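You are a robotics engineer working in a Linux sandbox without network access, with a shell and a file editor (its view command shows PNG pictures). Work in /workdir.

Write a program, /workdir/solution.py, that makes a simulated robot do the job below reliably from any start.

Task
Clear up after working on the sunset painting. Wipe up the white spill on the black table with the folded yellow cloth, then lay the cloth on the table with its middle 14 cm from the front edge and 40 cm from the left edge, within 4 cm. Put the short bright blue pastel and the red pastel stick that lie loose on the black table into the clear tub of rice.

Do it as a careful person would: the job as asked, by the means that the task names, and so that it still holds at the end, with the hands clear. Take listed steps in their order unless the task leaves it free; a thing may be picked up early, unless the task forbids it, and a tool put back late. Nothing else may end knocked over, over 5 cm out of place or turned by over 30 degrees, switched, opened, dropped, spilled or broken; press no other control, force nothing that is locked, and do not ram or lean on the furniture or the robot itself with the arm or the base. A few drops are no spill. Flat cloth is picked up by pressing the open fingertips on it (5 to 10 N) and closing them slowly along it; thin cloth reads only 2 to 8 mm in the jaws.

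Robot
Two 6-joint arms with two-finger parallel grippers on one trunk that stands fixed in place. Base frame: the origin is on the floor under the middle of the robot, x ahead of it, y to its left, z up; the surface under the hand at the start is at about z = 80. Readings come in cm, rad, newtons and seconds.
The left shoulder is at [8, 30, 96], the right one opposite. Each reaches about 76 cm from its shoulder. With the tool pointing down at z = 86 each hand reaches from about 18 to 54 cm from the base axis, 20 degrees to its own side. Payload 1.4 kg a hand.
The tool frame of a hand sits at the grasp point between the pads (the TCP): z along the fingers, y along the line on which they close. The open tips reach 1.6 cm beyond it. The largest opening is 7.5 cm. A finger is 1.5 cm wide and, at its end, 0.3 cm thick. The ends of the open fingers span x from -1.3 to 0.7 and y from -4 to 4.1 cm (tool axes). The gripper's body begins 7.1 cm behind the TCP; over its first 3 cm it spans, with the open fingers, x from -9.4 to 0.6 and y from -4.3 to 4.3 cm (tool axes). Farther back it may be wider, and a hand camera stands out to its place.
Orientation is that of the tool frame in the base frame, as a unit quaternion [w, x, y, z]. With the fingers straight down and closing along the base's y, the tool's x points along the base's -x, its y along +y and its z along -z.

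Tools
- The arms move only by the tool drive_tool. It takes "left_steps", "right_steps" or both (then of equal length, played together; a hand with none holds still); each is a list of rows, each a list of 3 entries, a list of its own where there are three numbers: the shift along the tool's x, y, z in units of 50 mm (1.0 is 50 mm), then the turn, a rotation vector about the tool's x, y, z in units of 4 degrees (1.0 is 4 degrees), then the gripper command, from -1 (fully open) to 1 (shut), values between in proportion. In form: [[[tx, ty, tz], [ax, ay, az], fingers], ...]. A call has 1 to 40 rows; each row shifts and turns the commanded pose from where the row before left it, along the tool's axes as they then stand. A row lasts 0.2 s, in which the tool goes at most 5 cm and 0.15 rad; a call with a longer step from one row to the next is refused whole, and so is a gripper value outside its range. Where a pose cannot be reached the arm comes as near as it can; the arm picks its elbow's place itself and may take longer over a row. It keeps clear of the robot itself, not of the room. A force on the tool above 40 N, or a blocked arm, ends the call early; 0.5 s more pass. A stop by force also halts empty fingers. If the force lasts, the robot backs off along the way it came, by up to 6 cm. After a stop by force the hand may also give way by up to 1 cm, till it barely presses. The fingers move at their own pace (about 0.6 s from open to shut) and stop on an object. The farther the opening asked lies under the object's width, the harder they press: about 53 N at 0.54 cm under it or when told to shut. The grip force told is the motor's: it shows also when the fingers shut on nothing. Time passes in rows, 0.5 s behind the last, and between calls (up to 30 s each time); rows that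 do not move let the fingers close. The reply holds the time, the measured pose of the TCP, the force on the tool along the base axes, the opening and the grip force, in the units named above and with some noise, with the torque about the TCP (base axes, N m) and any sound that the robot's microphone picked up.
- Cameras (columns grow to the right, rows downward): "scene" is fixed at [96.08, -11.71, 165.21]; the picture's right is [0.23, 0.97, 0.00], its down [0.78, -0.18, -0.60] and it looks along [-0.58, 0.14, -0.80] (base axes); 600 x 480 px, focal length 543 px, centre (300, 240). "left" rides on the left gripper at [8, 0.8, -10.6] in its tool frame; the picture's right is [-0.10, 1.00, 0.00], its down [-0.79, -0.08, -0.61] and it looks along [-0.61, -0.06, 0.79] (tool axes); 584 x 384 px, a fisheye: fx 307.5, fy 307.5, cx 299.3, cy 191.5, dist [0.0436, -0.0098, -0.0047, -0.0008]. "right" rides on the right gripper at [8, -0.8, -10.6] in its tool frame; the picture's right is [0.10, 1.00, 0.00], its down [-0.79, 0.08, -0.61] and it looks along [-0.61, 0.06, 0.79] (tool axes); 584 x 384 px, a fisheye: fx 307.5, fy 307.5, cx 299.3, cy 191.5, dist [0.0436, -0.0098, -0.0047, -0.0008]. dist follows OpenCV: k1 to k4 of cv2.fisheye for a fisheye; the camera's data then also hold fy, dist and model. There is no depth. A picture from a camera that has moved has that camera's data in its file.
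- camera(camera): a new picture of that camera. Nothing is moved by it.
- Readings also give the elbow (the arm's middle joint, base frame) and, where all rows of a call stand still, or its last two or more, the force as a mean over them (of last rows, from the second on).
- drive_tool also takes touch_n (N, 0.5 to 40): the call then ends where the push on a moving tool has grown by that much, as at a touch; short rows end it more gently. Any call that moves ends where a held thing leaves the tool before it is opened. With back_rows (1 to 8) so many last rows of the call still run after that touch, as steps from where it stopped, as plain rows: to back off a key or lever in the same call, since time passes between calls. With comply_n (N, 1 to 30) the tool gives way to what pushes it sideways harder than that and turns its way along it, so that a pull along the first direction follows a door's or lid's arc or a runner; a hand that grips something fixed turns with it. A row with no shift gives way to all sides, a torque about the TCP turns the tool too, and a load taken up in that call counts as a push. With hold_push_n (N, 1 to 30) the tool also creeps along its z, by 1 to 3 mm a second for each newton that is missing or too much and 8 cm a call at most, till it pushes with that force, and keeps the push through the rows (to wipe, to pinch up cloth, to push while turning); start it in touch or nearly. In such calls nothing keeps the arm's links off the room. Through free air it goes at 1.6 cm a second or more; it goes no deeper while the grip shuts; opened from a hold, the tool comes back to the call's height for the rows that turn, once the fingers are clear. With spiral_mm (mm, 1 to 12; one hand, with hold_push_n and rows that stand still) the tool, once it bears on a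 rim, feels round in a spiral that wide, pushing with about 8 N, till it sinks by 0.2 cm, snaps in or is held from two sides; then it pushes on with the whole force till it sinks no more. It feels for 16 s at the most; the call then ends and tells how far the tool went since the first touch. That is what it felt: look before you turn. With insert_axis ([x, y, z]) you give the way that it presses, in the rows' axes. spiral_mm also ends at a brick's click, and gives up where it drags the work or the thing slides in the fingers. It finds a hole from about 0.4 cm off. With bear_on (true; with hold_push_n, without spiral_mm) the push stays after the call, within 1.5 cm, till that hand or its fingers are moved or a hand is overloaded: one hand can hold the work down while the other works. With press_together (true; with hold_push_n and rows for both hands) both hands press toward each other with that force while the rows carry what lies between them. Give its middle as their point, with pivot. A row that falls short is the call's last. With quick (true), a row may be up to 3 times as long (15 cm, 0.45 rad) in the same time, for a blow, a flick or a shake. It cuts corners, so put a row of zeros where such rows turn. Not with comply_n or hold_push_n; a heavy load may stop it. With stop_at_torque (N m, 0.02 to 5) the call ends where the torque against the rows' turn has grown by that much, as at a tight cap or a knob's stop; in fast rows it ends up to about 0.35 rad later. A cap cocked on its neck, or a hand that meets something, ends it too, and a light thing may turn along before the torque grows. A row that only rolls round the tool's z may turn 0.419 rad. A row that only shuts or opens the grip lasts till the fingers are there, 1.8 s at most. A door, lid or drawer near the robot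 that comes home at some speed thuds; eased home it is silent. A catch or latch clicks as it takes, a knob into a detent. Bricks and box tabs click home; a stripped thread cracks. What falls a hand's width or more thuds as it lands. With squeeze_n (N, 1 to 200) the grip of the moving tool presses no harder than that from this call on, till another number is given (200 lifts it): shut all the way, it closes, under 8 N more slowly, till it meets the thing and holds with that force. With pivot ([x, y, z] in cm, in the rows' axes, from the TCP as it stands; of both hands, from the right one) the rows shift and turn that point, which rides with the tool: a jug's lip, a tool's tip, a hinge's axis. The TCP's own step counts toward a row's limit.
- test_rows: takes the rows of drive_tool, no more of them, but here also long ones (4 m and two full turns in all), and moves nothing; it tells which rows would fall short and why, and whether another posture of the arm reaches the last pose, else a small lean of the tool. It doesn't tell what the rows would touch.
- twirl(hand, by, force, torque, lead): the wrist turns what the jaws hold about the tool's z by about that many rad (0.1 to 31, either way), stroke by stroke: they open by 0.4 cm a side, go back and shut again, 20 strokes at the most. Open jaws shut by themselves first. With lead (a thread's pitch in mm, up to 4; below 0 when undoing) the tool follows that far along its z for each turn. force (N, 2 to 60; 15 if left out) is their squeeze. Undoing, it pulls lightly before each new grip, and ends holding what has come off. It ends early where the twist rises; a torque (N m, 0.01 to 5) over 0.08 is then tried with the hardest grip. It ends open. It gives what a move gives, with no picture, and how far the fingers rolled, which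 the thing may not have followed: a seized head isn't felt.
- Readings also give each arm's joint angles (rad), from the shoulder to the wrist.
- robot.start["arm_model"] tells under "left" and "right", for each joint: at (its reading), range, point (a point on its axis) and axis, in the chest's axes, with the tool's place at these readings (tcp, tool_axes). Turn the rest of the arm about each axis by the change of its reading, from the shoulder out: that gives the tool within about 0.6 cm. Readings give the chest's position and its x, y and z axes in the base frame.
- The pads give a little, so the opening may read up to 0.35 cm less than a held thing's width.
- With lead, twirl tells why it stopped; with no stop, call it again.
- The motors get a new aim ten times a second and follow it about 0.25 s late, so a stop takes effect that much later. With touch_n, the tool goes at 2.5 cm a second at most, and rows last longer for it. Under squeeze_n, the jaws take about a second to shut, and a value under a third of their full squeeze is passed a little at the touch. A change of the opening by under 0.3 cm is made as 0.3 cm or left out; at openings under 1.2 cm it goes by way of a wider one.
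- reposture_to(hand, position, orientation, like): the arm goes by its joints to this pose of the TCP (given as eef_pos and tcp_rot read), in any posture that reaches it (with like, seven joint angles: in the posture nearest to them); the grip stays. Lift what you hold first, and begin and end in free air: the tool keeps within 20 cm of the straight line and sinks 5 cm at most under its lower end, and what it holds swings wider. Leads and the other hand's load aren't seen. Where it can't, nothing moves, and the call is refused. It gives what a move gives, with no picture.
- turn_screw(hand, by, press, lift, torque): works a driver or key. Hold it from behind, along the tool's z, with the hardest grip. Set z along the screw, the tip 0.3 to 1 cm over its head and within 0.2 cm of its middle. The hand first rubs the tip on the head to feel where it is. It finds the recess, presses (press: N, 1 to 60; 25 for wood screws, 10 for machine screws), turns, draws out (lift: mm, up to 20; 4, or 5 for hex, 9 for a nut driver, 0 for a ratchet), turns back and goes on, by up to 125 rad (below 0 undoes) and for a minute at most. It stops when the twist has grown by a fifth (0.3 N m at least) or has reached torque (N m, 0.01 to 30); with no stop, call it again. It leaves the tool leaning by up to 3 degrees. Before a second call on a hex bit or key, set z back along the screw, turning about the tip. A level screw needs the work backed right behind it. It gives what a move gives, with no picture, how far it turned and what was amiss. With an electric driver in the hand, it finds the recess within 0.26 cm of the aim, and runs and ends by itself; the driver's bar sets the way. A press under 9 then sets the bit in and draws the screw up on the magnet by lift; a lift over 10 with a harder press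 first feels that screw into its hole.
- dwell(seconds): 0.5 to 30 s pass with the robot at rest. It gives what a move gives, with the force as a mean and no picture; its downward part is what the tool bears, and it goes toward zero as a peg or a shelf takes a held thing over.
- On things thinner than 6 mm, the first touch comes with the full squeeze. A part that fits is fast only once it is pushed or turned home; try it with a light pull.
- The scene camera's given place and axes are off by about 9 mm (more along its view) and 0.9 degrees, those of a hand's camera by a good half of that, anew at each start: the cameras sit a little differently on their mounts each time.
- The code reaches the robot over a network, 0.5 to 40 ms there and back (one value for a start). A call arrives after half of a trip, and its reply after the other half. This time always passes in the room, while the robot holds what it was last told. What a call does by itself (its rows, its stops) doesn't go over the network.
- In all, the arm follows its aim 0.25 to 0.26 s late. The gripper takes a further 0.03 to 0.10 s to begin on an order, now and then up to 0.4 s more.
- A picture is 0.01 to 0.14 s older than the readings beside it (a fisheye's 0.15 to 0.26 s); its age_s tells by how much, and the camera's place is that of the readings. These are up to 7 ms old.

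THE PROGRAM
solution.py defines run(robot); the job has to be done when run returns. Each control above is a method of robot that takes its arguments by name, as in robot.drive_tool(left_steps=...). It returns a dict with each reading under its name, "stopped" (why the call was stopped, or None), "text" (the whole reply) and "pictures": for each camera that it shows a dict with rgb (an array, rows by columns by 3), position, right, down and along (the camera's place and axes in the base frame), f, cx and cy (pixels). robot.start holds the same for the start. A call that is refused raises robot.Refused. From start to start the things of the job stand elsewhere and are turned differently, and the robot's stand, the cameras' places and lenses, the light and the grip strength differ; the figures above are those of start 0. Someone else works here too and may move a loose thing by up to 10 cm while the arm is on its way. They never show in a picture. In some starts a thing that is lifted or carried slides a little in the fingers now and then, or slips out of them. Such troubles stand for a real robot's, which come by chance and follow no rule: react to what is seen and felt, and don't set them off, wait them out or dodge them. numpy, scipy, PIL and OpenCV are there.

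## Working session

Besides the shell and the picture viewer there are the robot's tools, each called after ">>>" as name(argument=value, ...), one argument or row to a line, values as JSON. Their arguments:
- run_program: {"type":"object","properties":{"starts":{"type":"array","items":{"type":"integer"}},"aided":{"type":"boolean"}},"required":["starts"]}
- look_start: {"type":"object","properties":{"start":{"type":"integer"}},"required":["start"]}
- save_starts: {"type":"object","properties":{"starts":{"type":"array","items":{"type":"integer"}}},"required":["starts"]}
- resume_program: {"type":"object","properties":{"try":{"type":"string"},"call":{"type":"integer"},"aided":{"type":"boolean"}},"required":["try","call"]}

Start 0 reads:
clock: 0.0
left_eef_pos: [39.8, 29.93, 88.49]
left_tcp_rot: [0.003, 0.004, 1.0, 0.002]
left_force: [0.0, 0.7, -0.2]
left_wrist_torque: [0.01, -0.01, -0.01]
left_finger_gap: 7.51
left_grasp_force: 0.0
left_joint angles: [0.005, 0.466, 0.0, 1.628, 1.042, 1.574, -0.005]
left_elbow: [19.8, 29.87, 119.62]
right_eef_pos: [39.76, -30.26, 88.43]
right_tcp_rot: [0.001, -0.001, 1.0, -0.003]
right_force: [0.1, -0.2, -0.7]
right_wrist_torque: [-0.01, -0.02, 0.05]
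right_finger_gap: 7.51
right_grasp_force: 0.0
right_joint angles: [-0.005, 0.468, 0.0, 1.628, 1.044, 1.576, -0.007]
right_elbow: [19.89, -30.09, 119.6]
chest position: [-0.01, -0.01, 96.02]
chest axes: [[1.0, 0.0, 0.0], [0.0, 1.0, 0.0], [0.0, 0.0, 1.0]]
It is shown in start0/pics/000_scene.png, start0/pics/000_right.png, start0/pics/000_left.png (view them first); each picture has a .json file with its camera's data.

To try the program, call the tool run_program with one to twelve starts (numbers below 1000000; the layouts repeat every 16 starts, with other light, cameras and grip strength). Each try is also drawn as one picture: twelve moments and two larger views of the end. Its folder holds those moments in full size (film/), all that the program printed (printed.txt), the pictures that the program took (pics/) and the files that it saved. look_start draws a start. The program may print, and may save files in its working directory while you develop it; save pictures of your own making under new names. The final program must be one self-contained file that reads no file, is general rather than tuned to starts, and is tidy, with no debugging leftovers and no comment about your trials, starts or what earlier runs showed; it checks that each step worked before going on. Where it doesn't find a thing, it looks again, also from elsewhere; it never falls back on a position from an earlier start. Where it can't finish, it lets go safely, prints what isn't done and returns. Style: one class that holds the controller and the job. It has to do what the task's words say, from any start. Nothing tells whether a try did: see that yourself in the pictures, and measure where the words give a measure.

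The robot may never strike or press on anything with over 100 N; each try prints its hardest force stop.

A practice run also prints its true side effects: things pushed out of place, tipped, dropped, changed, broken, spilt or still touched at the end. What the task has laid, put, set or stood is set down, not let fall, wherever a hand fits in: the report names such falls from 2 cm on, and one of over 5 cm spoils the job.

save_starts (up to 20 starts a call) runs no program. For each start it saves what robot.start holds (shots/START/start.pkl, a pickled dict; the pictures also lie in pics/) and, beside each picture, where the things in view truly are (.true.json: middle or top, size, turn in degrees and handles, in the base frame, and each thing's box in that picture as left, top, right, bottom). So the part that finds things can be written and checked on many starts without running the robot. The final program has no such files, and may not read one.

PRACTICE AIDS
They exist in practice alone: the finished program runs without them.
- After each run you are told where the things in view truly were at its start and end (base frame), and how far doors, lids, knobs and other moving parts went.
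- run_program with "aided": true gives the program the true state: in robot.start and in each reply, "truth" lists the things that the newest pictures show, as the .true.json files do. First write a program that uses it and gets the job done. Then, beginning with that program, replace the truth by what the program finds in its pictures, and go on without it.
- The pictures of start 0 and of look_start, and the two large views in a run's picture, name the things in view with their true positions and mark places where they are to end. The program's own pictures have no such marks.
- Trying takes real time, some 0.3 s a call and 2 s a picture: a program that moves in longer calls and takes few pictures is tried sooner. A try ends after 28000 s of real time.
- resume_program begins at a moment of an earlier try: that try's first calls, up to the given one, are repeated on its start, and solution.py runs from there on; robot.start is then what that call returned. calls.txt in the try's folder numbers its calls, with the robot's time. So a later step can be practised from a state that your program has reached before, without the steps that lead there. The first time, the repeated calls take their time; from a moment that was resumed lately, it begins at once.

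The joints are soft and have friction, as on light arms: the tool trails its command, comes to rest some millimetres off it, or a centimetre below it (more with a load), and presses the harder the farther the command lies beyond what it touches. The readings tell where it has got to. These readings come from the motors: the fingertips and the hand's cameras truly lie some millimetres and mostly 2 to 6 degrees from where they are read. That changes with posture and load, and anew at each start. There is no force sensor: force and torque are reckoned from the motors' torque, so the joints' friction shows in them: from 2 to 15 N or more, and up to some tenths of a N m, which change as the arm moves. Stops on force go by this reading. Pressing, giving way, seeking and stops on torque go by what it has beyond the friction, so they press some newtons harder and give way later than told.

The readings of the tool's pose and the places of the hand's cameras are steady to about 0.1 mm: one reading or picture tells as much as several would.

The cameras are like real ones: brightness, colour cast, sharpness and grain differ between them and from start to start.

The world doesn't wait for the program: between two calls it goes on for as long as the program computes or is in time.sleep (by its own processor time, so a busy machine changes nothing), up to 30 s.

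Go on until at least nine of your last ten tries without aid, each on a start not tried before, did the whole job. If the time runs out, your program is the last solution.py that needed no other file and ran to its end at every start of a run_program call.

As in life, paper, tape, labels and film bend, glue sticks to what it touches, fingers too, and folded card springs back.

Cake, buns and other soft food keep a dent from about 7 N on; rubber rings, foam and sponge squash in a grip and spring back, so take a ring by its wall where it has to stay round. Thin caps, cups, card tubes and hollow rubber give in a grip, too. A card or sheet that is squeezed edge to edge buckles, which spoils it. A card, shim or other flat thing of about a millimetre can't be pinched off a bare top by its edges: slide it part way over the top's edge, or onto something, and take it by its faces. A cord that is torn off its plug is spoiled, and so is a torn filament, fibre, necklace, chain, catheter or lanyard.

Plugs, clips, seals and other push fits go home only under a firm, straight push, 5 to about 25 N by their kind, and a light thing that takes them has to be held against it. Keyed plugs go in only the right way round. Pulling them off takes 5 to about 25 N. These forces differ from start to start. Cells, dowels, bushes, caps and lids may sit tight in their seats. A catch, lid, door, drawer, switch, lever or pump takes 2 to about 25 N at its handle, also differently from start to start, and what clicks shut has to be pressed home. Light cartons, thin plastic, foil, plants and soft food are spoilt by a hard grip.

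View /workdir/start0/pics/000_scene.png

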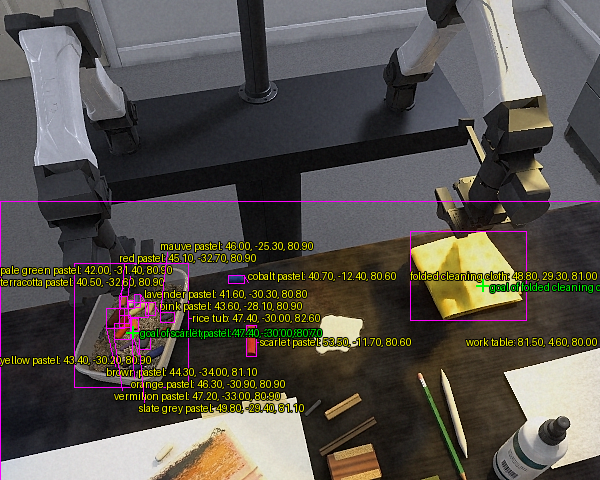

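View /workdir/start0/pics/000_right.png

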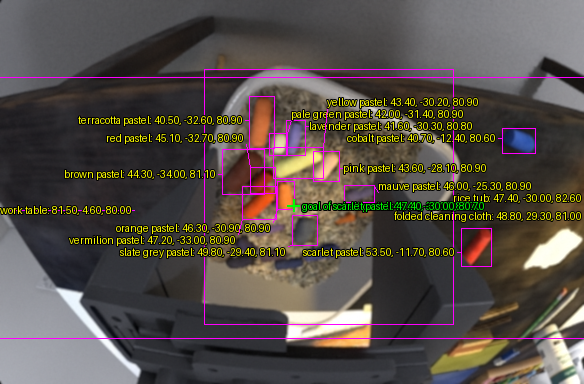

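View /workdir/start0/pics/000_left.png

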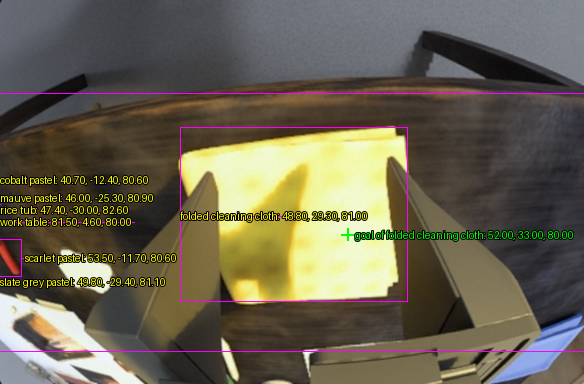

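```bash
cd /workdir; find . -type f | head -50; for f in start0/pics/*.json; do echo $f; cat $f; echo; done; nproc; free -g; python -V; python -c "import cv2, scipy, numpy; print(cv2.__version__, scipy.__version__, numpy.__version__)"
```

```text
./start0/pics/000_scene.png
./start0/pics/000_left.json
./start0/pics/000_left.png
./start0/pics/000_scene.json
./start0/pics/000_right.png
./start0/pics/000_right.json
start0/pics/000_left.json
{"position": [31.81, 30.78, 99.12], "right": [0.107, 0.9942, 0.0045], "down": [0.7818, -0.087, 0.6175], "along": [0.6143, -0.0626, -0.7865], "f": 307.5, "cx": 299.3, "cy": 191.5, "fy": 307.5, "dist": [0.0436, -0.0098, -0.0047, -0.0008], "model": "fisheye", "age_s": 0.208}
start0/pics/000_right.json
{"position": [31.74, -31.08, 99.02], "right": [-0.0985, 0.9951, -0.0064], "down": [0.7848, 0.0817, 0.6143], "along": [0.6119, 0.0555, -0.789], "f": 307.5, "cx": 299.3, "cy": 191.5, "fy": 307.5, "dist": [0.0436, -0.0098, -0.0047, -0.0008], "model": "fisheye", "age_s": 0.239}
start0/pics/000_scene.json
{"position": [96.08, -11.71, 165.21], "right": [0.2276, 0.9738, 0.0], "down": [0.7799, -0.1823, -0.5988], "along": [-0.5831, 0.1363, -0.8009], "f": 543.2, "cx": 300.0, "cy": 240.0, "age_s": 0.032}
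2
               total        used        free      shared  buff/cache   available
Mem:               3           0           3           0           0           3
Swap:              0           0           0
Python 3.13.15
4.12.0 1.16.1 2.3.5
```

>>> save_starts(
  starts=[0,1,2,3,4,5,6,7,8,9,10,11,12,13,14,15],
)

```text
shots/0: start.pkl, pics/000_scene.true.json, pics/000_right.true.json, pics/000_left.true.json
shots/1: start.pkl, pics/000_scene.true.json, pics/000_right.true.json, pics/000_left.true.json
shots/2: start.pkl, pics/000_scene.true.json, pics/000_right.true.json, pics/000_left.true.json
shots/3: start.pkl, pics/000_scene.true.json, pics/000_right.true.json, pics/000_left.true.json
shots/4: start.pkl, pics/000_scene.true.json, pics/000_right.true.json, pics/000_left.true.json
shots/5: start.pkl, pics/000_scene.true.json, pics/000_right.true.json, pics/000_left.true.json
shots/6: start.pkl, pics/000_scene.true.json, pics/000_right.true.json, pics/000_left.true.json
shots/7: start.pkl, pics/000_scene.true.json, pics/000_right.true.json, pics/000_left.true.json
shots/8: start.pkl, pics/000_scene.true.json, pics/000_right.true.json, pics/000_left.true.json
shots/9: start.pkl, pics/000_scene.true.json, pics/000_right.true.json, pics/000_left.true.json
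shots/10: start.pkl, pics/000_scene.true.json, pics/000_right.true.json, pics/000_left.true.json
shots/11: start.pkl, pics/000_scene.true.json, pics/000_right.true.json, pics/000_left.true.json
shots/12: start.pkl, pics/000_scene.true.json, pics/000_right.true.json, pics/000_left.true.json
shots/13: start.pkl, pics/000_scene.true.json, pics/000_right.true.json, pics/000_left.true.json
shots/14: start.pkl, pics/000_scene.true.json, pics/000_right.true.json, pics/000_left.true.json
shots/15: start.pkl, pics/000_scene.true.json, pics/000_right.true.json, pics/000_left.true.json
```

>>> look_start(
  start=1,
)

```text
clock: 0.0
left_eef_pos: [31.65, 54.68, 88.7]
left_tcp_rot: [0.002, -0.002, 1.0, 0.007]
left_force: [0.6, -1.3, -0.2]
left_wrist_torque: [0.05, 0.0, -0.04]
left_finger_gap: 7.51
left_grasp_force: 0.3
left_joint angles: [-0.684, 0.485, 0.0, 1.592, 1.054, 1.58, -0.681]
left_elbow: [17.07, 39.02, 119.41]
right_eef_pos: [39.69, -30.26, 88.44]
right_tcp_rot: [0.0, 0.0, 1.0, -0.003]
right_force: [0.1, -0.3, 0.2]
right_wrist_torque: [-0.01, 0.0, 0.03]
right_finger_gap: 7.51
right_grasp_force: 0.1
right_joint angles: [-0.005, 0.468, 0.0, 1.628, 1.045, 1.576, -0.003]
right_elbow: [19.9, -30.1, 119.61]
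chest position: [0.01, -0.01, 95.99]
chest axes: [[1.0, 0.0, 0.0], [0.0, 1.0, 0.0], [0.0, 0.0, 1.0]]
pictures: runs/002_start1/pics/000_scene.png, runs/002_start1/pics/000_right.png, runs/002_start1/pics/000_left.png
```

```bash
cd /workdir; ls -R shots/0 runs; cat shots/0/pics/000_scene.true.json; echo; python -c "
import pickle
s=pickle.load(open('shots/0/start.pkl','rb'))
for k,v in s.items():
    if k=='pictures':
        for c,p in v.items(): print(c,{a:(b.shape if a=='rgb' else b) for a,b in p.items()})
    else: print(k,repr(v))
"
```

```text
runs:
002_start1

runs/002_start1:
pics

runs/002_start1/pics:
000_left.json
000_left.png
000_right.json
000_right.png
000_scene.json
000_scene.png

shots/0:
pics
start.pkl

shots/0/pics:
000_left.json
000_left.png
000_left.true.json
000_right.json
000_right.png
000_right.true.json
000_scene.json
000_scene.png
000_scene.true.json
{"time_s": 0.0, "things": [{"name": "folded cleaning cloth", "centre": [48.8, 29.3, 81.0], "size": [16.1, 16.8, 2.0], "yaw": -176.0, "tilt": 0, "foot_top_z": [79.9, 82.1], "box": [410, 231, 526, 320]}, {"name": "work table", "top": [81.5, 4.6, 80.0], "size": [134.8, 85.0], "yaw": -90.0, "box": [0, 201, 600, 480]}, {"name": "cobalt pastel", "centre": [40.7, -12.4, 80.6], "size": [2.9, 1.4, 1.3], "yaw": -100.0, "tilt": 0, "foot_top_z": [80.0, 81.3], "box": [228, 275, 244, 283]}, {"name": "rice tub", "centre": [47.4, -30.0, 82.6], "size": [21.1, 14.6, 5.3], "yaw": -21.0, "tilt": 0, "foot_top_z": [80.0, 85.3], "box": [74, 263, 188, 387]}, {"name": "scarlet pastel", "centre": [53.5, -11.7, 80.6], "size": [5.4, 1.5, 1.3], "yaw": 172.0, "tilt": 0, "foot_top_z": [80.0, 81.3], "box": [246, 325, 256, 356]}, {"name": "lavender pastel", "centre": [41.6, -30.3, 80.8], "size": [2.4, 0.9, 0.8], "yaw": -12.0, "tilt":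 0, "foot_top_z": [80.4, 81.2], "box": [134, 294, 140, 307]}, {"name": "terracotta pastel", "centre": [40.5, -32.6, 80.9], "size": [3.6, 1.1, 1.0], "yaw": -12.0, "tilt": 0, "foot_top_z": [80.4, 81.4], "box": [119, 296, 127, 308]}, {"name": "pale green pastel", "centre": [42.0, -31.4, 80.9], "size": [1.5, 1.1, 1.0], "yaw": -9.0, "tilt": 0, "foot_top_z": [80.4, 81.4], "box": [127, 300, 134, 308]}, {"name": "yellow pastel", "centre": [43.4, -30.2, 80.9], "size": [3.6, 1.2, 1.1], "yaw": -60.0, "tilt": 0, "foot_top_z": [80.4, 81.5], "box": [128, 302, 148, 317]}, {"name": "pink pastel", "centre": [43.6, -28.1, 80.9], "size": [2.4, 1.2, 1.0], "yaw": -27.0, "tilt": 0, "foot_top_z": [80.4, 81.4], "box": [145, 302, 155, 315]}, {"name": "brown pastel", "centre": [44.3, -34.0, 81.1], "size": [3.8, 1.5, 1.4], "yaw": -39.0, "tilt": 0, "foot_top_z": [80.4, 81.8], "box": [106, 308, 124, 328]}, {"name": "red pastel", "centre": [45.1, -32.7, 80.9], "size": [2.2, 1.1, 0.9], "yaw": -37.0, "tilt": 0, "foot_top_z": [80.4, 81.3], "box": [119, 315, 130, 327]}, {"name": "orange pastel", "centre": [46.3, -30.9, 80.9], "size": [2.2, 1.2, 1.1], "yaw": -179.0, "tilt": 0, "foot_top_z": [80.4, 81.5], "box": [131, 318, 138, 331]}, {"name": "vermilion pastel", "centre": [47.2, -33.0, 80.9], "size": [3.3, 1.2, 1.1], "yaw": -41.0, "tilt": 1, "foot_top_z": [80.4, 81.5], "box": [114, 323, 130, 339]}, {"name": "mauve pastel", "centre": [46.0, -25.3, 80.9], "size": [2.4, 1.1, 1.0], "yaw": -68.0, "tilt": 0, "foot_top_z": [80.4, 81.4], "box": [160, 312, 174, 322]}, {"name": "slate grey pastel", "centre": [49.8, -29.4, 81.1], "size": [3.0, 1.6, 1.4], "yaw": -14.0, "tilt": 0, "foot_top_z": [80.4, 81.8], "box": [139, 331, 150, 349]}]}
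stopped None
text 'clock: 0.0\nleft_eef_pos: [39.8, 29.93, 88.49]\nleft_tcp_rot: [0.003, 0.004, 1.0, 0.002]\nleft_force: [0.0, 0.7, -0.2]\nleft_wrist_torque: [0.01, -0.01, -0.01]\nleft_finger_gap: 7.51\nleft_grasp_force: 0.0\nleft_joint angles: [0.005, 0.466, 0.0, 1.628, 1.042, 1.574, -0.005]\nleft_elbow: [19.8, 29.87, 119.62]\nright_eef_pos: [39.76, -30.26, 88.43]\nright_tcp_rot: [0.001, -0.001, 1.0, -0.003]\nright_force: [0.1, -0.2, -0.7]\nright_wrist_torque: [-0.01, -0.02, 0.05]\nright_finger_gap: 7.51\nright_grasp_force: 0.0\nright_joint angles: [-0.005, 0.468, 0.0, 1.628, 1.044, 1.576, -0.007]\nright_elbow: [19.89, -30.09, 119.6]\nchest position: [-0.01, -0.01, 96.02]\nchest axes: [[1.0, 0.0, 0.0], [0.0, 1.0, 0.0], [0.0, 0.0, 1.0]]'
clock 0.0
left_eef_pos [39.8, 29.93, 88.49]
left_tcp_rot [0.003, 0.004, 1.0, 0.002]
left_force [0.0, 0.7, -0.2]
left_wrist_torque [0.01, -0.01, -0.01]
left_finger_gap 7.51
left_grasp_force 0.0
left_joint angles [0.005, 0.466, 0.0, 1.628, 1.042, 1.574, -0.005]
left_elbow [19.8, 29.87, 119.62]
right_eef_pos [39.76, -30.26, 88.43]
right_tcp_rot [0.001, -0.001, 1.0, -0.003]
right_force [0.1, -0.2, -0.7]
right_wrist_torque [-0.01, -0.02, 0.05]
right_finger_gap 7.51
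right_grasp_force 0.0
right_joint angles [-0.005, 0.468, 0.0, 1.628, 1.044, 1.576, -0.007]
right_elbow [19.89, -30.09, 119.6]
chest position [-0.01, -0.01, 96.02]
chest axes [[1.0, 0.0, 0.0], [0.0, 1.0, 0.0], [0.0, 0.0, 1.0]]
scene {'position': array([ 96.08, -11.71, 165.21]), 'right': array([0.2276, 0.9738, 0.    ]), 'down': array([ 0.7799, -0.1823, -0.5988]), 'along': array([-0.5831,  0.1363, -0.8009]), 'f': 543.2, 'cx': 300.0, 'cy': 240.0, 'age_s': 0.032, 'rgb': (480, 600, 3)}
right {'position': array([ 31.74, -31.08,  99.02]), 'right': array([-0.0985,  0.9951, -0.0064]), 'down': array([0.7848, 0.0817, 0.6143]), 'along': array([ 0.6119,  0.0555, -0.789 ]), 'f': 307.5, 'cx': 299.3, 'cy': 191.5, 'fy': 307.5, 'dist': array([ 0.0436, -0.0098, -0.0047, -0.0008]), 'model': 'fisheye', 'age_s': 0.239, 'rgb': (384, 584, 3)}
left {'position': array([31.81, 30.78, 99.12]), 'right': array([0.107 , 0.9942, 0.0045]), 'down': array([ 0.7818, -0.087 ,  0.6175]), 'along': array([ 0.6143, -0.0626, -0.7865]), 'f': 307.5, 'cx': 299.3, 'cy': 191.5, 'fy': 307.5, 'dist': array([ 0.0436, -0.0098, -0.0047, -0.0008]), 'model': 'fisheye', 'age_s': 0.208, 'rgb': (384, 584, 3)}
arm_model {'left': {'at': [0.00506, 0.46548, 0.0, 1.62857, 1.04161, 1.57499, -0.00454], 'range': [[-2.58309, 3.01942], [-1.53589, 2.05949], [0.0, 0.0], [0.03491, 3.05433], [-1.53589, 1.53589], [0.03491, 3.10669], [-2.05949, 2.05949]], 'point': [[6.0, 30.0, -4.09], [8.0, 29.99, 0.0], [8.0, 29.99, 0.0], [19.85, 29.93, 23.59], [44.07, 29.8, 16.55], [48.06, 29.79, 9.17], [44.13, 29.82, 5.62]], 'axis': [[0.0, 0.0, -1.0], [0.0051, 1.0, 0.0], [0.0, 0.0, 0.0], [0.0051, 1.0, 0.0], [0.0051, 1.0, 0.0], [1.0, -0.0051, 0.006], [-0.0061, -0.0042, 1.0]], 'slides': [False, False, False, False, False, False, False], 'tcp': [39.81, 29.92, -7.51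], 'tool_axes': [[-0.9999, 0.0096, -0.006], [0.0096, 0.9999, 0.0042], [0.0061, 0.0042, -1.0]]}, 'right': {'at': [-0.00454, 0.46757, 0.0, 1.62787, 1.04371, 1.57621, -0.00611], 'range': [[-2.58309, 3.01942], [-1.53589, 2.05949], [0.0, 0.0], [0.03491, 3.05433], [-1.53589, 1.53589], [0.03491, 3.10669], [-2.05949, 2.05949]], 'point': [[6.0, -30.0, -4.09], [8.0, -30.01, 0.0], [8.0, -30.01, 0.0], [19.9, -30.06, 23.57], [44.11, -30.17, 16.49], [48.08, -30.19, 9.09], [44.13, -30.2, 5.56]], 'axis': [[0.0, 0.0, 1.0], [0.0046, 1.0, 0.0], [0.0, 0.0, 0.0], [0.0046, 1.0, 0.0], [0.0046, 1.0, 0.0], [-1.0, 0.0046, -0.0023], [0.0023, -0.0055, -1.0]], 'slides': [False, False, False, False, False, False, False], 'tcp': [39.76, -30.27, -7.55], 'tool_axes': [[-1.0, -0.0016, -0.0023], [-0.0015, 1.0, -0.0055], [0.0023, -0.0055, -1.0]]}}
```

```bash
cd /workdir; mkdir -p view; python -c "
from PIL import Image
for g in range(4):
    im=Image.new('RGB',(1200,960))
    for i in range(4):
        im.paste(Image.open(f'shots/{g*4+i}/pics/000_scene.png'),((i%2)*600,(i//2)*480))
    im.save(f'view/scenes{g}.png')
"
```

```text
(no output)
```

View /workdir/view/scenes0.png

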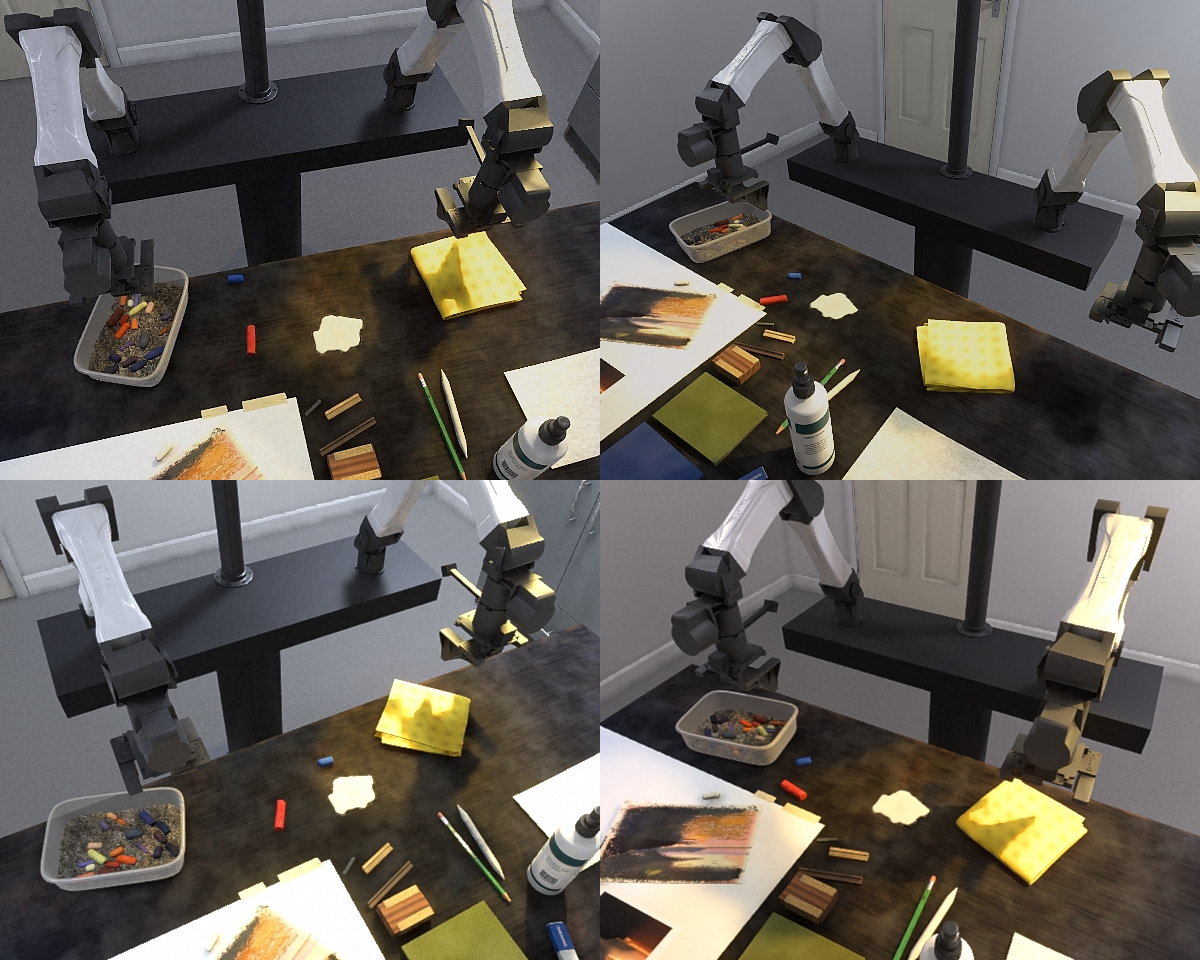

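View /workdir/view/scenes1.png

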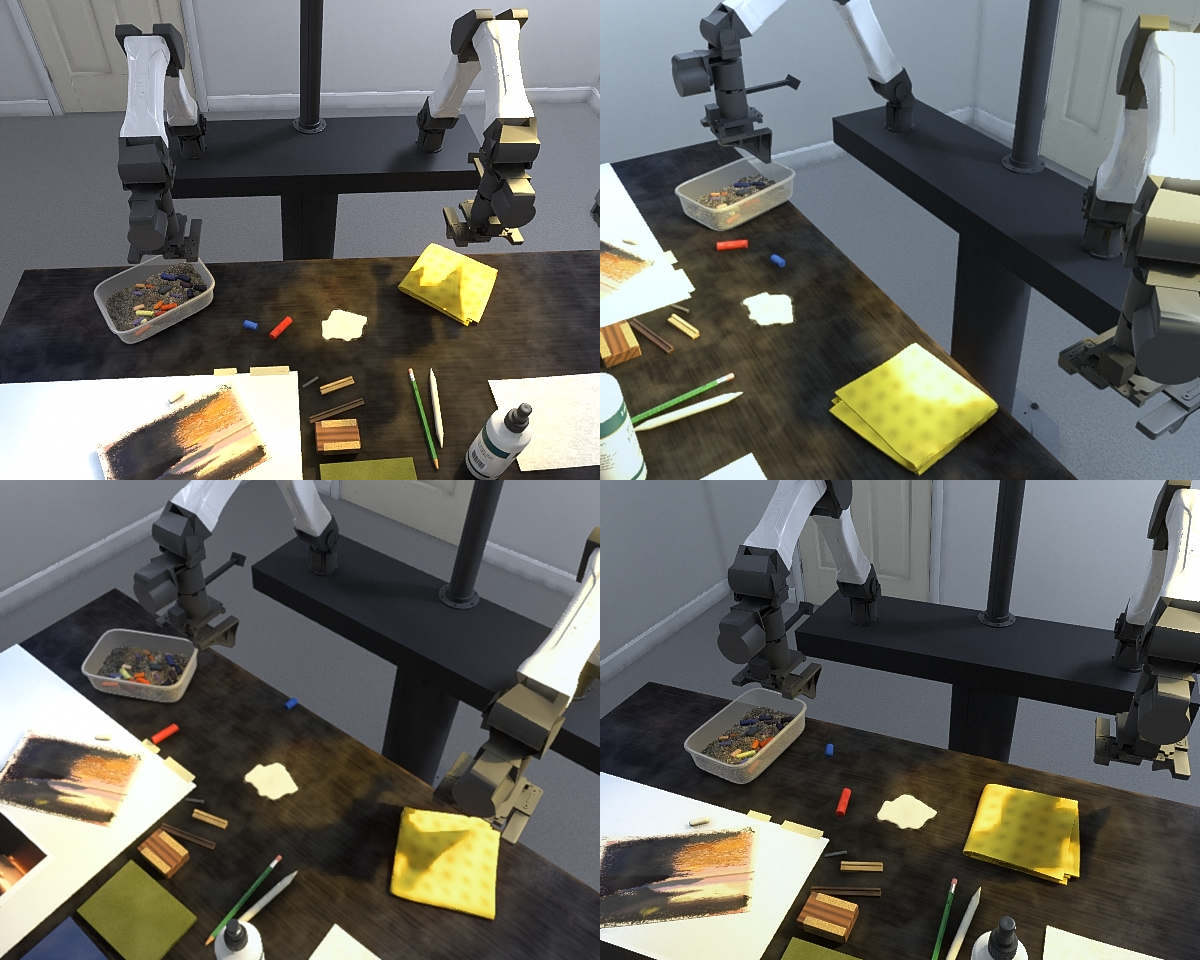

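View /workdir/view/scenes2.png

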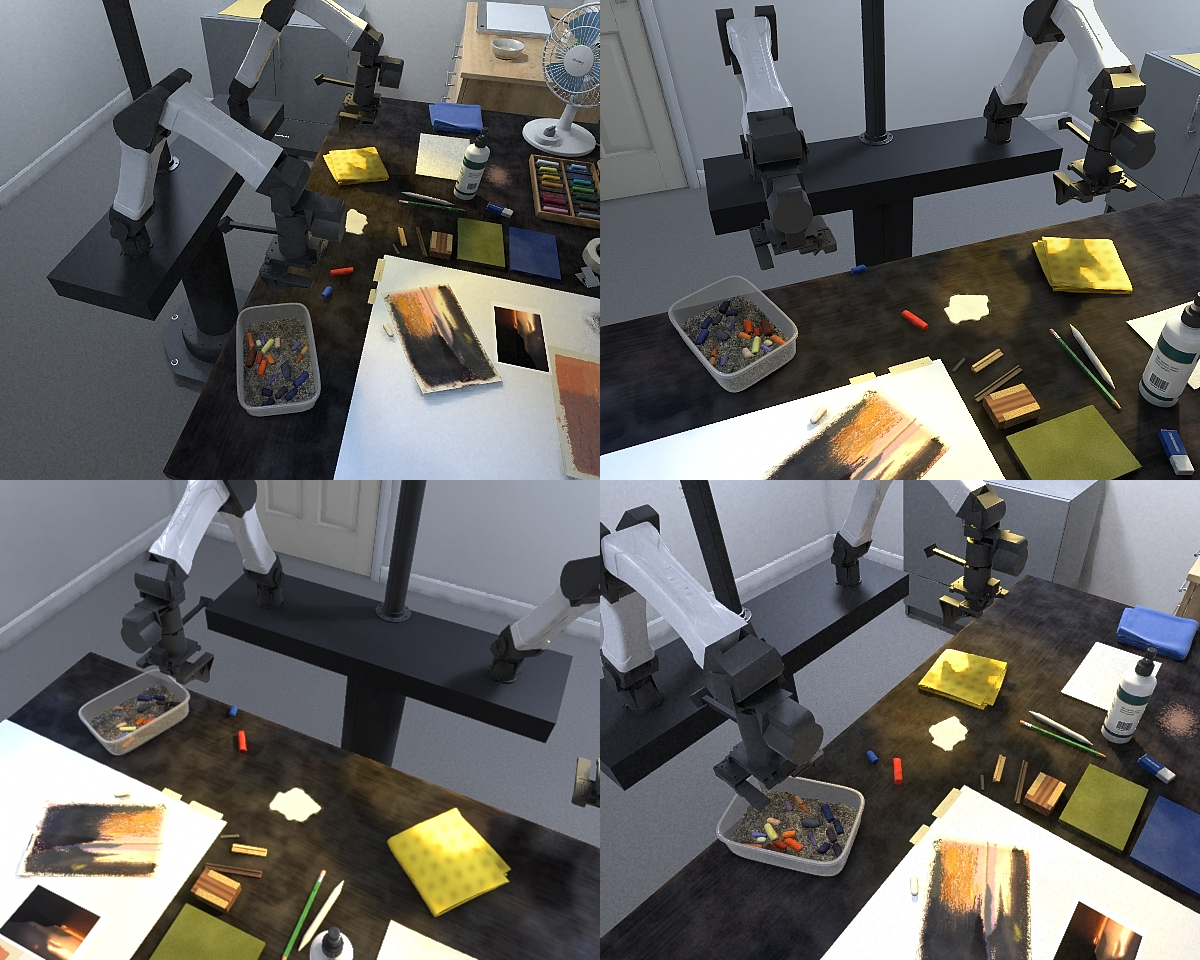

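View /workdir/view/scenes3.png

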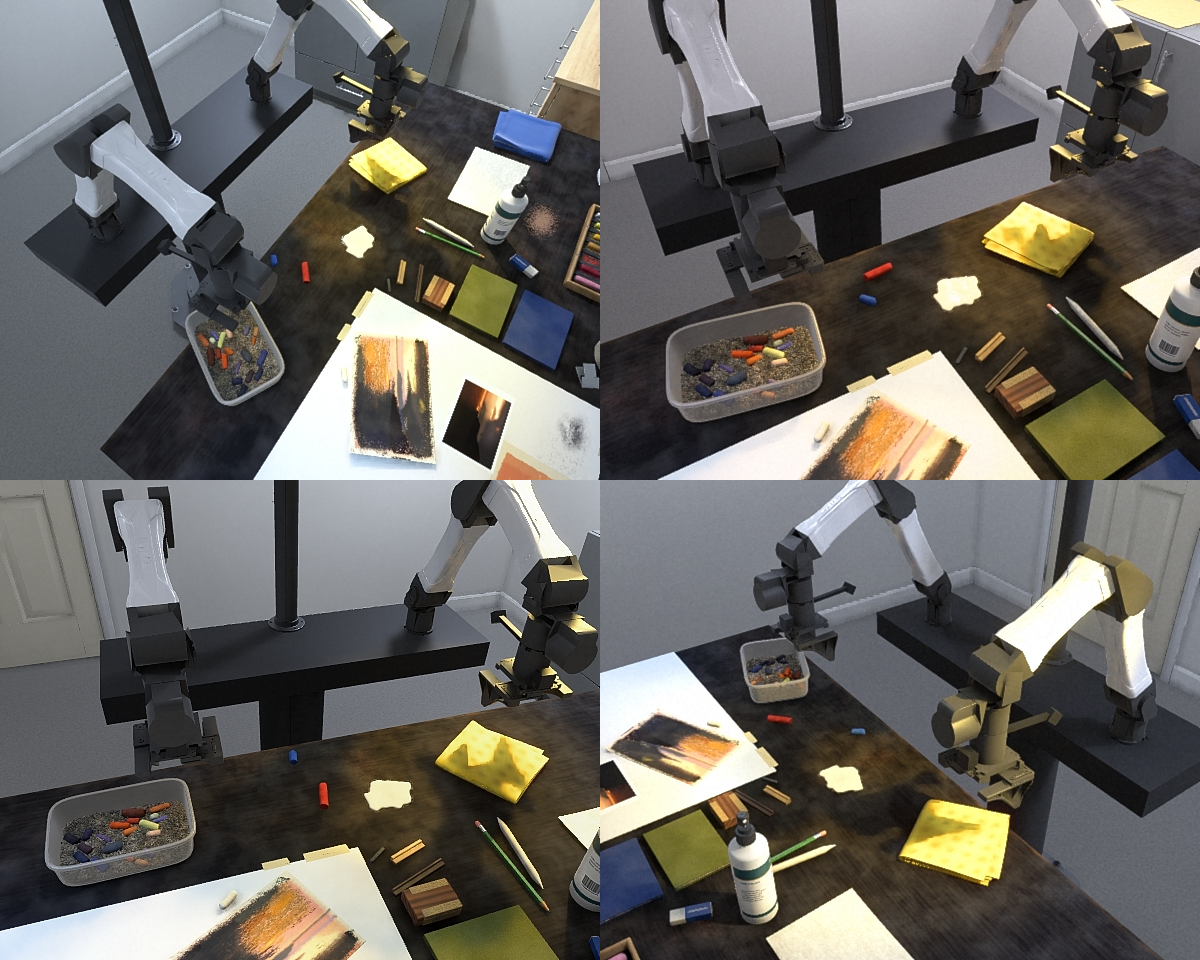

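```bash
cd /workdir; python -c "
import json,pickle
for i in range(16):
    s=pickle.load(open(f'shots/{i}/start.pkl','rb'))
    print(i,'L',s['left_eef_pos'],s['left_tcp_rot'],'R',s['right_eef_pos'],s['right_tcp_rot'],'cam',s['pictures']['scene']['position'],s['pictures']['scene']['f'])
    seen={}
    for c in ('scene','left','right'):
        for t in json.load(open(f'shots/{i}/pics/000_{c}.true.json'))['things']:
            seen[t['name']]=t
    for n,t in seen.items():
        if 'pastel' in n and n.split()[0] not in('cobalt','scarlet'): continue
        print('    ',n,t.get('centre',t.get('top')),t['size'],t['yaw'],t.get('foot_top_z'))
"
```

```text
0 L [39.8, 29.93, 88.49] [0.003, 0.004, 1.0, 0.002] R [39.76, -30.26, 88.43] [0.001, -0.001, 1.0, -0.003] cam [ 96.08 -11.71 165.21] 543.2
     folded cleaning cloth [48.8, 29.3, 81.0] [16.1, 16.8, 2.0] -176.0 [79.9, 82.1]
     work table [81.5, 4.6, 80.0] [134.8, 85.0] -90.0 None
     cobalt pastel [40.7, -12.4, 80.6] [2.9, 1.4, 1.3] -100.0 [80.0, 81.3]
     rice tub [47.4, -30.0, 82.6] [21.1, 14.6, 5.3] -21.0 [80.0, 85.3]
     scarlet pastel [53.5, -11.7, 80.6] [5.4, 1.5, 1.3] 172.0 [80.0, 81.3]
1 L [31.65, 54.68, 88.7] [0.002, -0.002, 1.0, 0.007] R [39.69, -30.26, 88.44] [0.0, 0.0, 1.0, -0.003] cam [104.49  55.68 149.99] 502.5
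     folded cleaning cloth [47.3, 31.0, 81.0] [16.1, 16.8, 2.0] 33.0 [79.9, 82.1]
     work table [76.5, 4.6, 80.0] [134.8, 85.0] -90.0 None
     cobalt pastel [48.6, -9.6, 80.6] [2.9, 1.4, 1.3] 125.0 [80.0, 81.3]
     rice tub [47.0, -34.0, 82.6] [21.1, 14.6, 5.3] -15.0 [80.0, 85.3]
     scarlet pastel [56.5, -7.6, 80.6] [5.4, 1.5, 1.3] 138.0 [80.0, 81.3]
2 L [39.74, 30.19, 88.61] [0.001, 0.0, 1.0, 0.001] R [39.83, -30.28, 88.49] [0.002, 0.0, 1.0, -0.004] cam [ 98.   -33.65 162.12] 547.0
     folded cleaning cloth [46.9, 18.6, 81.0] [16.1, 16.8, 2.0] 46.0 [79.9, 82.1]
     work table [81.5, -0.4, 80.0] [134.8, 85.0] -90.0 None
     cobalt pastel [47.8, -3.3, 80.6] [2.9, 1.4, 1.3] 85.0 [80.0, 81.3]
     rice tub [48.4, -40.3, 82.6] [21.1, 14.6, 5.3] 73.0 [80.0, 85.3]
     scarlet pastel [54.3, -15.2, 80.6] [5.4, 1.5, 1.3] -29.0 [80.0, 81.3]
3 L [39.72, 29.91, 88.46] [0.0, 0.004, 1.0, 0.002] R [39.83, -29.99, 88.44] [0.002, -0.004, 1.0, -0.003] cam [101.62  35.46 147.21] 495.7
     folded cleaning cloth [44.6, 27.9, 81.0] [16.1, 16.8, 2.0] -110.0 [79.9, 82.1]
     work table [76.5, 9.6, 80.0] [134.8, 85.0] -90.0 None
     cobalt pastel [49.3, -13.2, 80.6] [2.9, 1.4, 1.3] 134.0 [80.0, 81.3]
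     rice tub [48.6, -28.7, 82.6] [21.1, 14.6, 5.3] -79.0 [80.0, 85.3]
     scarlet pastel [56.0, -10.5, 80.6] [5.4, 1.5, 1.3] -100.0 [80.0, 81.3]
4 L [39.43, 29.9, 88.71] [-0.007, 0.005, 1.0, 0.001] R [39.79, -30.06, 88.48] [0.002, -0.004, 1.0, -0.003] cam [105.58  -6.87 160.5 ] 490.7
     folded cleaning cloth [46.1, 26.5, 81.0] [16.1, 16.8, 2.0] 142.0 [79.9, 82.1]
     work table [81.5, 4.6, 80.0] [134.8, 85.0] -90.0 None
     cobalt pastel [54.8, -15.0, 80.6] [2.9, 1.4, 1.3] 68.0 [80.0, 81.3]
     rice tub [48.1, -33.4, 82.6] [21.1, 14.6, 5.3] 122.0 [80.0, 85.3]
     scarlet pastel [55.7, -9.1, 80.6] [5.4, 1.5, 1.3] -44.0 [80.0, 81.3]
5 L [29.45, 56.67, 88.8] [0.001, -0.001, 1.0, 0.007] R [39.82, -30.09, 88.5] [0.003, 0.0, 1.0, 0.003] cam [ 80.83  82.97 141.98] 623.1
     folded cleaning cloth [48.1, 36.8, 81.0] [16.1, 16.8, 2.0] 100.0 [79.9, 82.1]
     work table [81.5, 9.6, 80.0] [134.8, 85.0] -90.0 None
     cobalt pastel [49.2, -2.6, 80.6] [2.9, 1.4, 1.3] 105.0 [80.0, 81.3]
     rice tub [46.9, -25.7, 82.6] [21.1, 14.6, 5.3] -163.0 [80.0, 85.3]
     scarlet pastel [54.0, -11.3, 80.6] [5.4, 1.5, 1.3] -23.0 [80.0, 81.3]
6 L [39.81, 30.06, 88.56] [0.002, 0.0, 1.0, -0.004] R [39.81, -29.96, 88.44] [0.002, -0.005, 1.0, -0.003] cam [ 93.53  37.45 164.05] 556.9
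     folded cleaning cloth [48.5, 29.5, 81.0] [16.1, 16.8, 2.0] -64.0 [79.9, 82.1]
     work table [81.5, -0.4, 80.0] [134.8, 85.0] -90.0 None
     cobalt pastel [39.5, -10.9, 80.6] [2.9, 1.4, 1.3] -5.0 [80.0, 81.3]
     rice tub [52.6, -39.6, 82.6] [21.1, 14.6, 5.3] 117.0 [80.0, 85.3]
     scarlet pastel [60.7, -24.2, 80.6] [5.4, 1.5, 1.3] 172.0 [80.0, 81.3]
7 L [39.76, 30.27, 88.59] [0.002, 0.001, 1.0, 0.003] R [39.83, -29.91, 88.42] [0.003, -0.005, 1.0, -0.003] cam [109.5   17.6  145.92] 526.9
     folded cleaning cloth [52.9, 17.3, 81.0] [16.1, 16.8, 2.0] -179.0 [79.9, 82.1]
     work table [81.5, -0.4, 80.0] [134.8, 85.0] -90.0 None
     cobalt pastel [46.4, -20.2, 80.6] [2.9, 1.4, 1.3] -159.0 [80.0, 81.3]
     rice tub [49.1, -35.0, 82.6] [21.1, 14.6, 5.3] 173.0 [80.0, 85.3]
     scarlet pastel [57.2, -12.3, 80.6] [5.4, 1.5, 1.3] 11.0 [80.0, 81.3]
8 L [39.92, 29.98, 88.52] [0.004, 0.005, 1.0, 0.003] R [39.62, -30.19, 88.45] [-0.001, -0.001, 1.0, -0.002] cam [ 61.38 -82.36 154.83] 426.0
     folded cleaning cloth [45.7, 21.6, 81.0] [16.1, 16.8, 2.0] -64.0 [79.9, 82.1]
     work table [76.5, -0.4, 80.0] [134.8, 85.0] -90.0 None
     cobalt pastel [49.5, -26.4, 80.6] [2.9, 1.4, 1.3] -106.0 [80.0, 81.3]
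     rice tub [44.7, -45.7, 82.6] [21.1, 14.6, 5.3] -67.0 [80.0, 85.3]
     scarlet pastel [51.3, -19.9, 80.6] [5.4, 1.5, 1.3] -153.0 [80.0, 81.3]
9 L [39.79, 29.77, 88.53] [0.002, 0.003, 1.0, -0.003] R [39.75, -30.0, 88.46] [0.001, -0.005, 1.0, -0.003] cam [114.91 -36.91 145.93] 526.2
     folded cleaning cloth [52.2, 24.3, 81.0] [16.1, 16.8, 2.0] -22.0 [79.9, 82.1]
     work table [81.5, -0.4, 80.0] [134.8, 85.0] -90.0 None
     cobalt pastel [39.0, -17.6, 80.6] [2.9, 1.4, 1.3] -85.0 [80.0, 81.3]
     rice tub [49.8, -42.1, 82.6] [21.1, 14.6, 5.3] -157.0 [80.0, 85.3]
     scarlet pastel [55.7, -12.3, 80.6] [5.4, 1.5, 1.3] 26.0 [80.0, 81.3]
10 L [33.27, 53.12, 88.73] [0.002, -0.002, 1.0, 0.007] R [39.65, -30.27, 88.46] [-0.001, 0.0, 1.0, -0.003] cam [106.81  30.67 165.88] 535.4
     folded cleaning cloth [53.2, 32.6, 81.0] [16.1, 16.8, 2.0] -127.0 [79.9, 82.1]
     work table [81.5, 4.6, 80.0] [134.8, 85.0] -90.0 None
     cobalt pastel [39.9, -20.4, 80.6] [2.9, 1.4, 1.3] -162.0 [80.0, 81.3]
     rice tub [51.2, -37.5, 82.6] [21.1, 14.6, 5.3] 160.0 [80.0, 85.3]
     scarlet pastel [46.7, -14.0, 80.6] [5.4, 1.5, 1.3] -143.0 [80.0, 81.3]
11 L [39.75, 29.78, 88.58] [0.002, 0.005, 1.0, -0.002] R [39.92, -30.31, 88.47] [0.004, 0.001, 1.0, -0.003] cam [ 88.45 -56.14 148.55] 481.1
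     folded cleaning cloth [49.3, 19.6, 81.0] [16.1, 16.8, 2.0] 100.0 [79.9, 82.1]
     work table [81.5, 4.6, 80.0] [134.8, 85.0] -90.0 None
     cobalt pastel [47.5, -11.3, 80.6] [2.9, 1.4, 1.3] -20.0 [80.0, 81.3]
     rice tub [47.7, -31.1, 82.6] [21.1, 14.6, 5.3] 23.0 [80.0, 85.3]
     scarlet pastel [53.4, -11.1, 80.6] [5.4, 1.5, 1.3] -50.0 [80.0, 81.3]
12 L [39.91, 29.95, 88.56] [0.004, 0.004, 1.0, 0.003] R [39.78, -30.19, 88.48] [0.002, -0.002, 1.0, -0.003] cam [ 77.41 -53.32 165.72] 424.6
     folded cleaning cloth [49.4, 29.7, 81.0] [16.1, 16.8, 2.0] -21.0 [79.9, 82.1]
     work table [81.5, 4.6, 80.0] [134.8, 85.0] -90.0 None
     cobalt pastel [41.4, -13.1, 80.6] [2.9, 1.4, 1.3] 136.0 [80.0, 81.3]
     rice tub [47.8, -35.6, 82.6] [21.1, 14.6, 5.3] -27.0 [80.0, 85.3]
     scarlet pastel [49.4, -11.8, 80.6] [5.4, 1.5, 1.3] 128.0 [80.0, 81.3]
13 L [39.79, 30.15, 88.57] [0.002, 0.0, 1.0, 0.0] R [39.71, -30.25, 88.45] [0.0, 0.0, 1.0, -0.003] cam [104.38 -42.79 146.99] 556.8
     folded cleaning cloth [46.5, 18.6, 81.0] [16.1, 16.8, 2.0] 22.0 [79.9, 82.1]
     work table [76.5, -0.4, 80.0] [134.8, 85.0] -90.0 None
     cobalt pastel [45.3, -16.3, 80.6] [2.9, 1.4, 1.3] -144.0 [80.0, 81.3]
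     rice tub [49.5, -37.5, 82.6] [21.1, 14.6, 5.3] -101.0 [80.0, 85.3]
     scarlet pastel [40.1, -11.7, 80.6] [5.4, 1.5, 1.3] -85.0 [80.0, 81.3]
14 L [39.81, 30.33, 88.59] [0.003, -0.001, 1.0, 0.003] R [39.89, -30.29, 88.47] [0.004, -0.001, 1.0, -0.003] cam [110.28 -31.98 147.1 ] 537.5
     folded cleaning cloth [47.8, 25.1, 81.0] [16.1, 16.8, 2.0] -146.0 [79.9, 82.1]
     work table [76.5, 4.6, 80.0] [134.8, 85.0] -90.0 None
     cobalt pastel [37.1, -10.3, 80.6] [2.9, 1.4, 1.3] -12.0 [80.0, 81.3]
     rice tub [48.8, -40.5, 82.6] [21.1, 14.6, 5.3] -89.0 [80.0, 85.3]
     scarlet pastel [48.1, -8.1, 80.6] [5.4, 1.5, 1.3] 165.0 [80.0, 81.3]
15 L [39.41, 30.0, 88.96] [-0.006, 0.004, 1.0, 0.004] R [39.78, -30.29, 88.49] [0.003, 0.0, 1.0, -0.004] cam [101.51  88.1  163.03] 659.4
     folded cleaning cloth [47.5, 29.1, 81.0] [16.1, 16.8, 2.0] -145.0 [79.9, 82.1]
     work table [81.5, 4.6, 80.0] [134.8, 85.0] -90.0 None
     cobalt pastel [45.0, -7.3, 80.6] [2.9, 1.4, 1.3] -37.0 [80.0, 81.3]
     rice tub [49.3, -37.0, 82.6] [21.1, 14.6, 5.3] -110.0 [80.0, 85.3]
     scarlet pastel [56.6, -20.8, 80.6] [5.4, 1.5, 1.3] -47.0 [80.0, 81.3]
```

```bash
cd /workdir; python -c "
from PIL import Image
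for c in ('left','right'):
  for g in range(2):
    im=Image.new('RGB',(584*3,384*3))
    for i in range(8):
        im.paste(Image.open(f'shots/{g*8+i}/pics/000_{c}.png'),((i%3)*584,(i//3)*384))
    im.save(f'view/{c}{g}.png')
"
```

```text
(no output)
```

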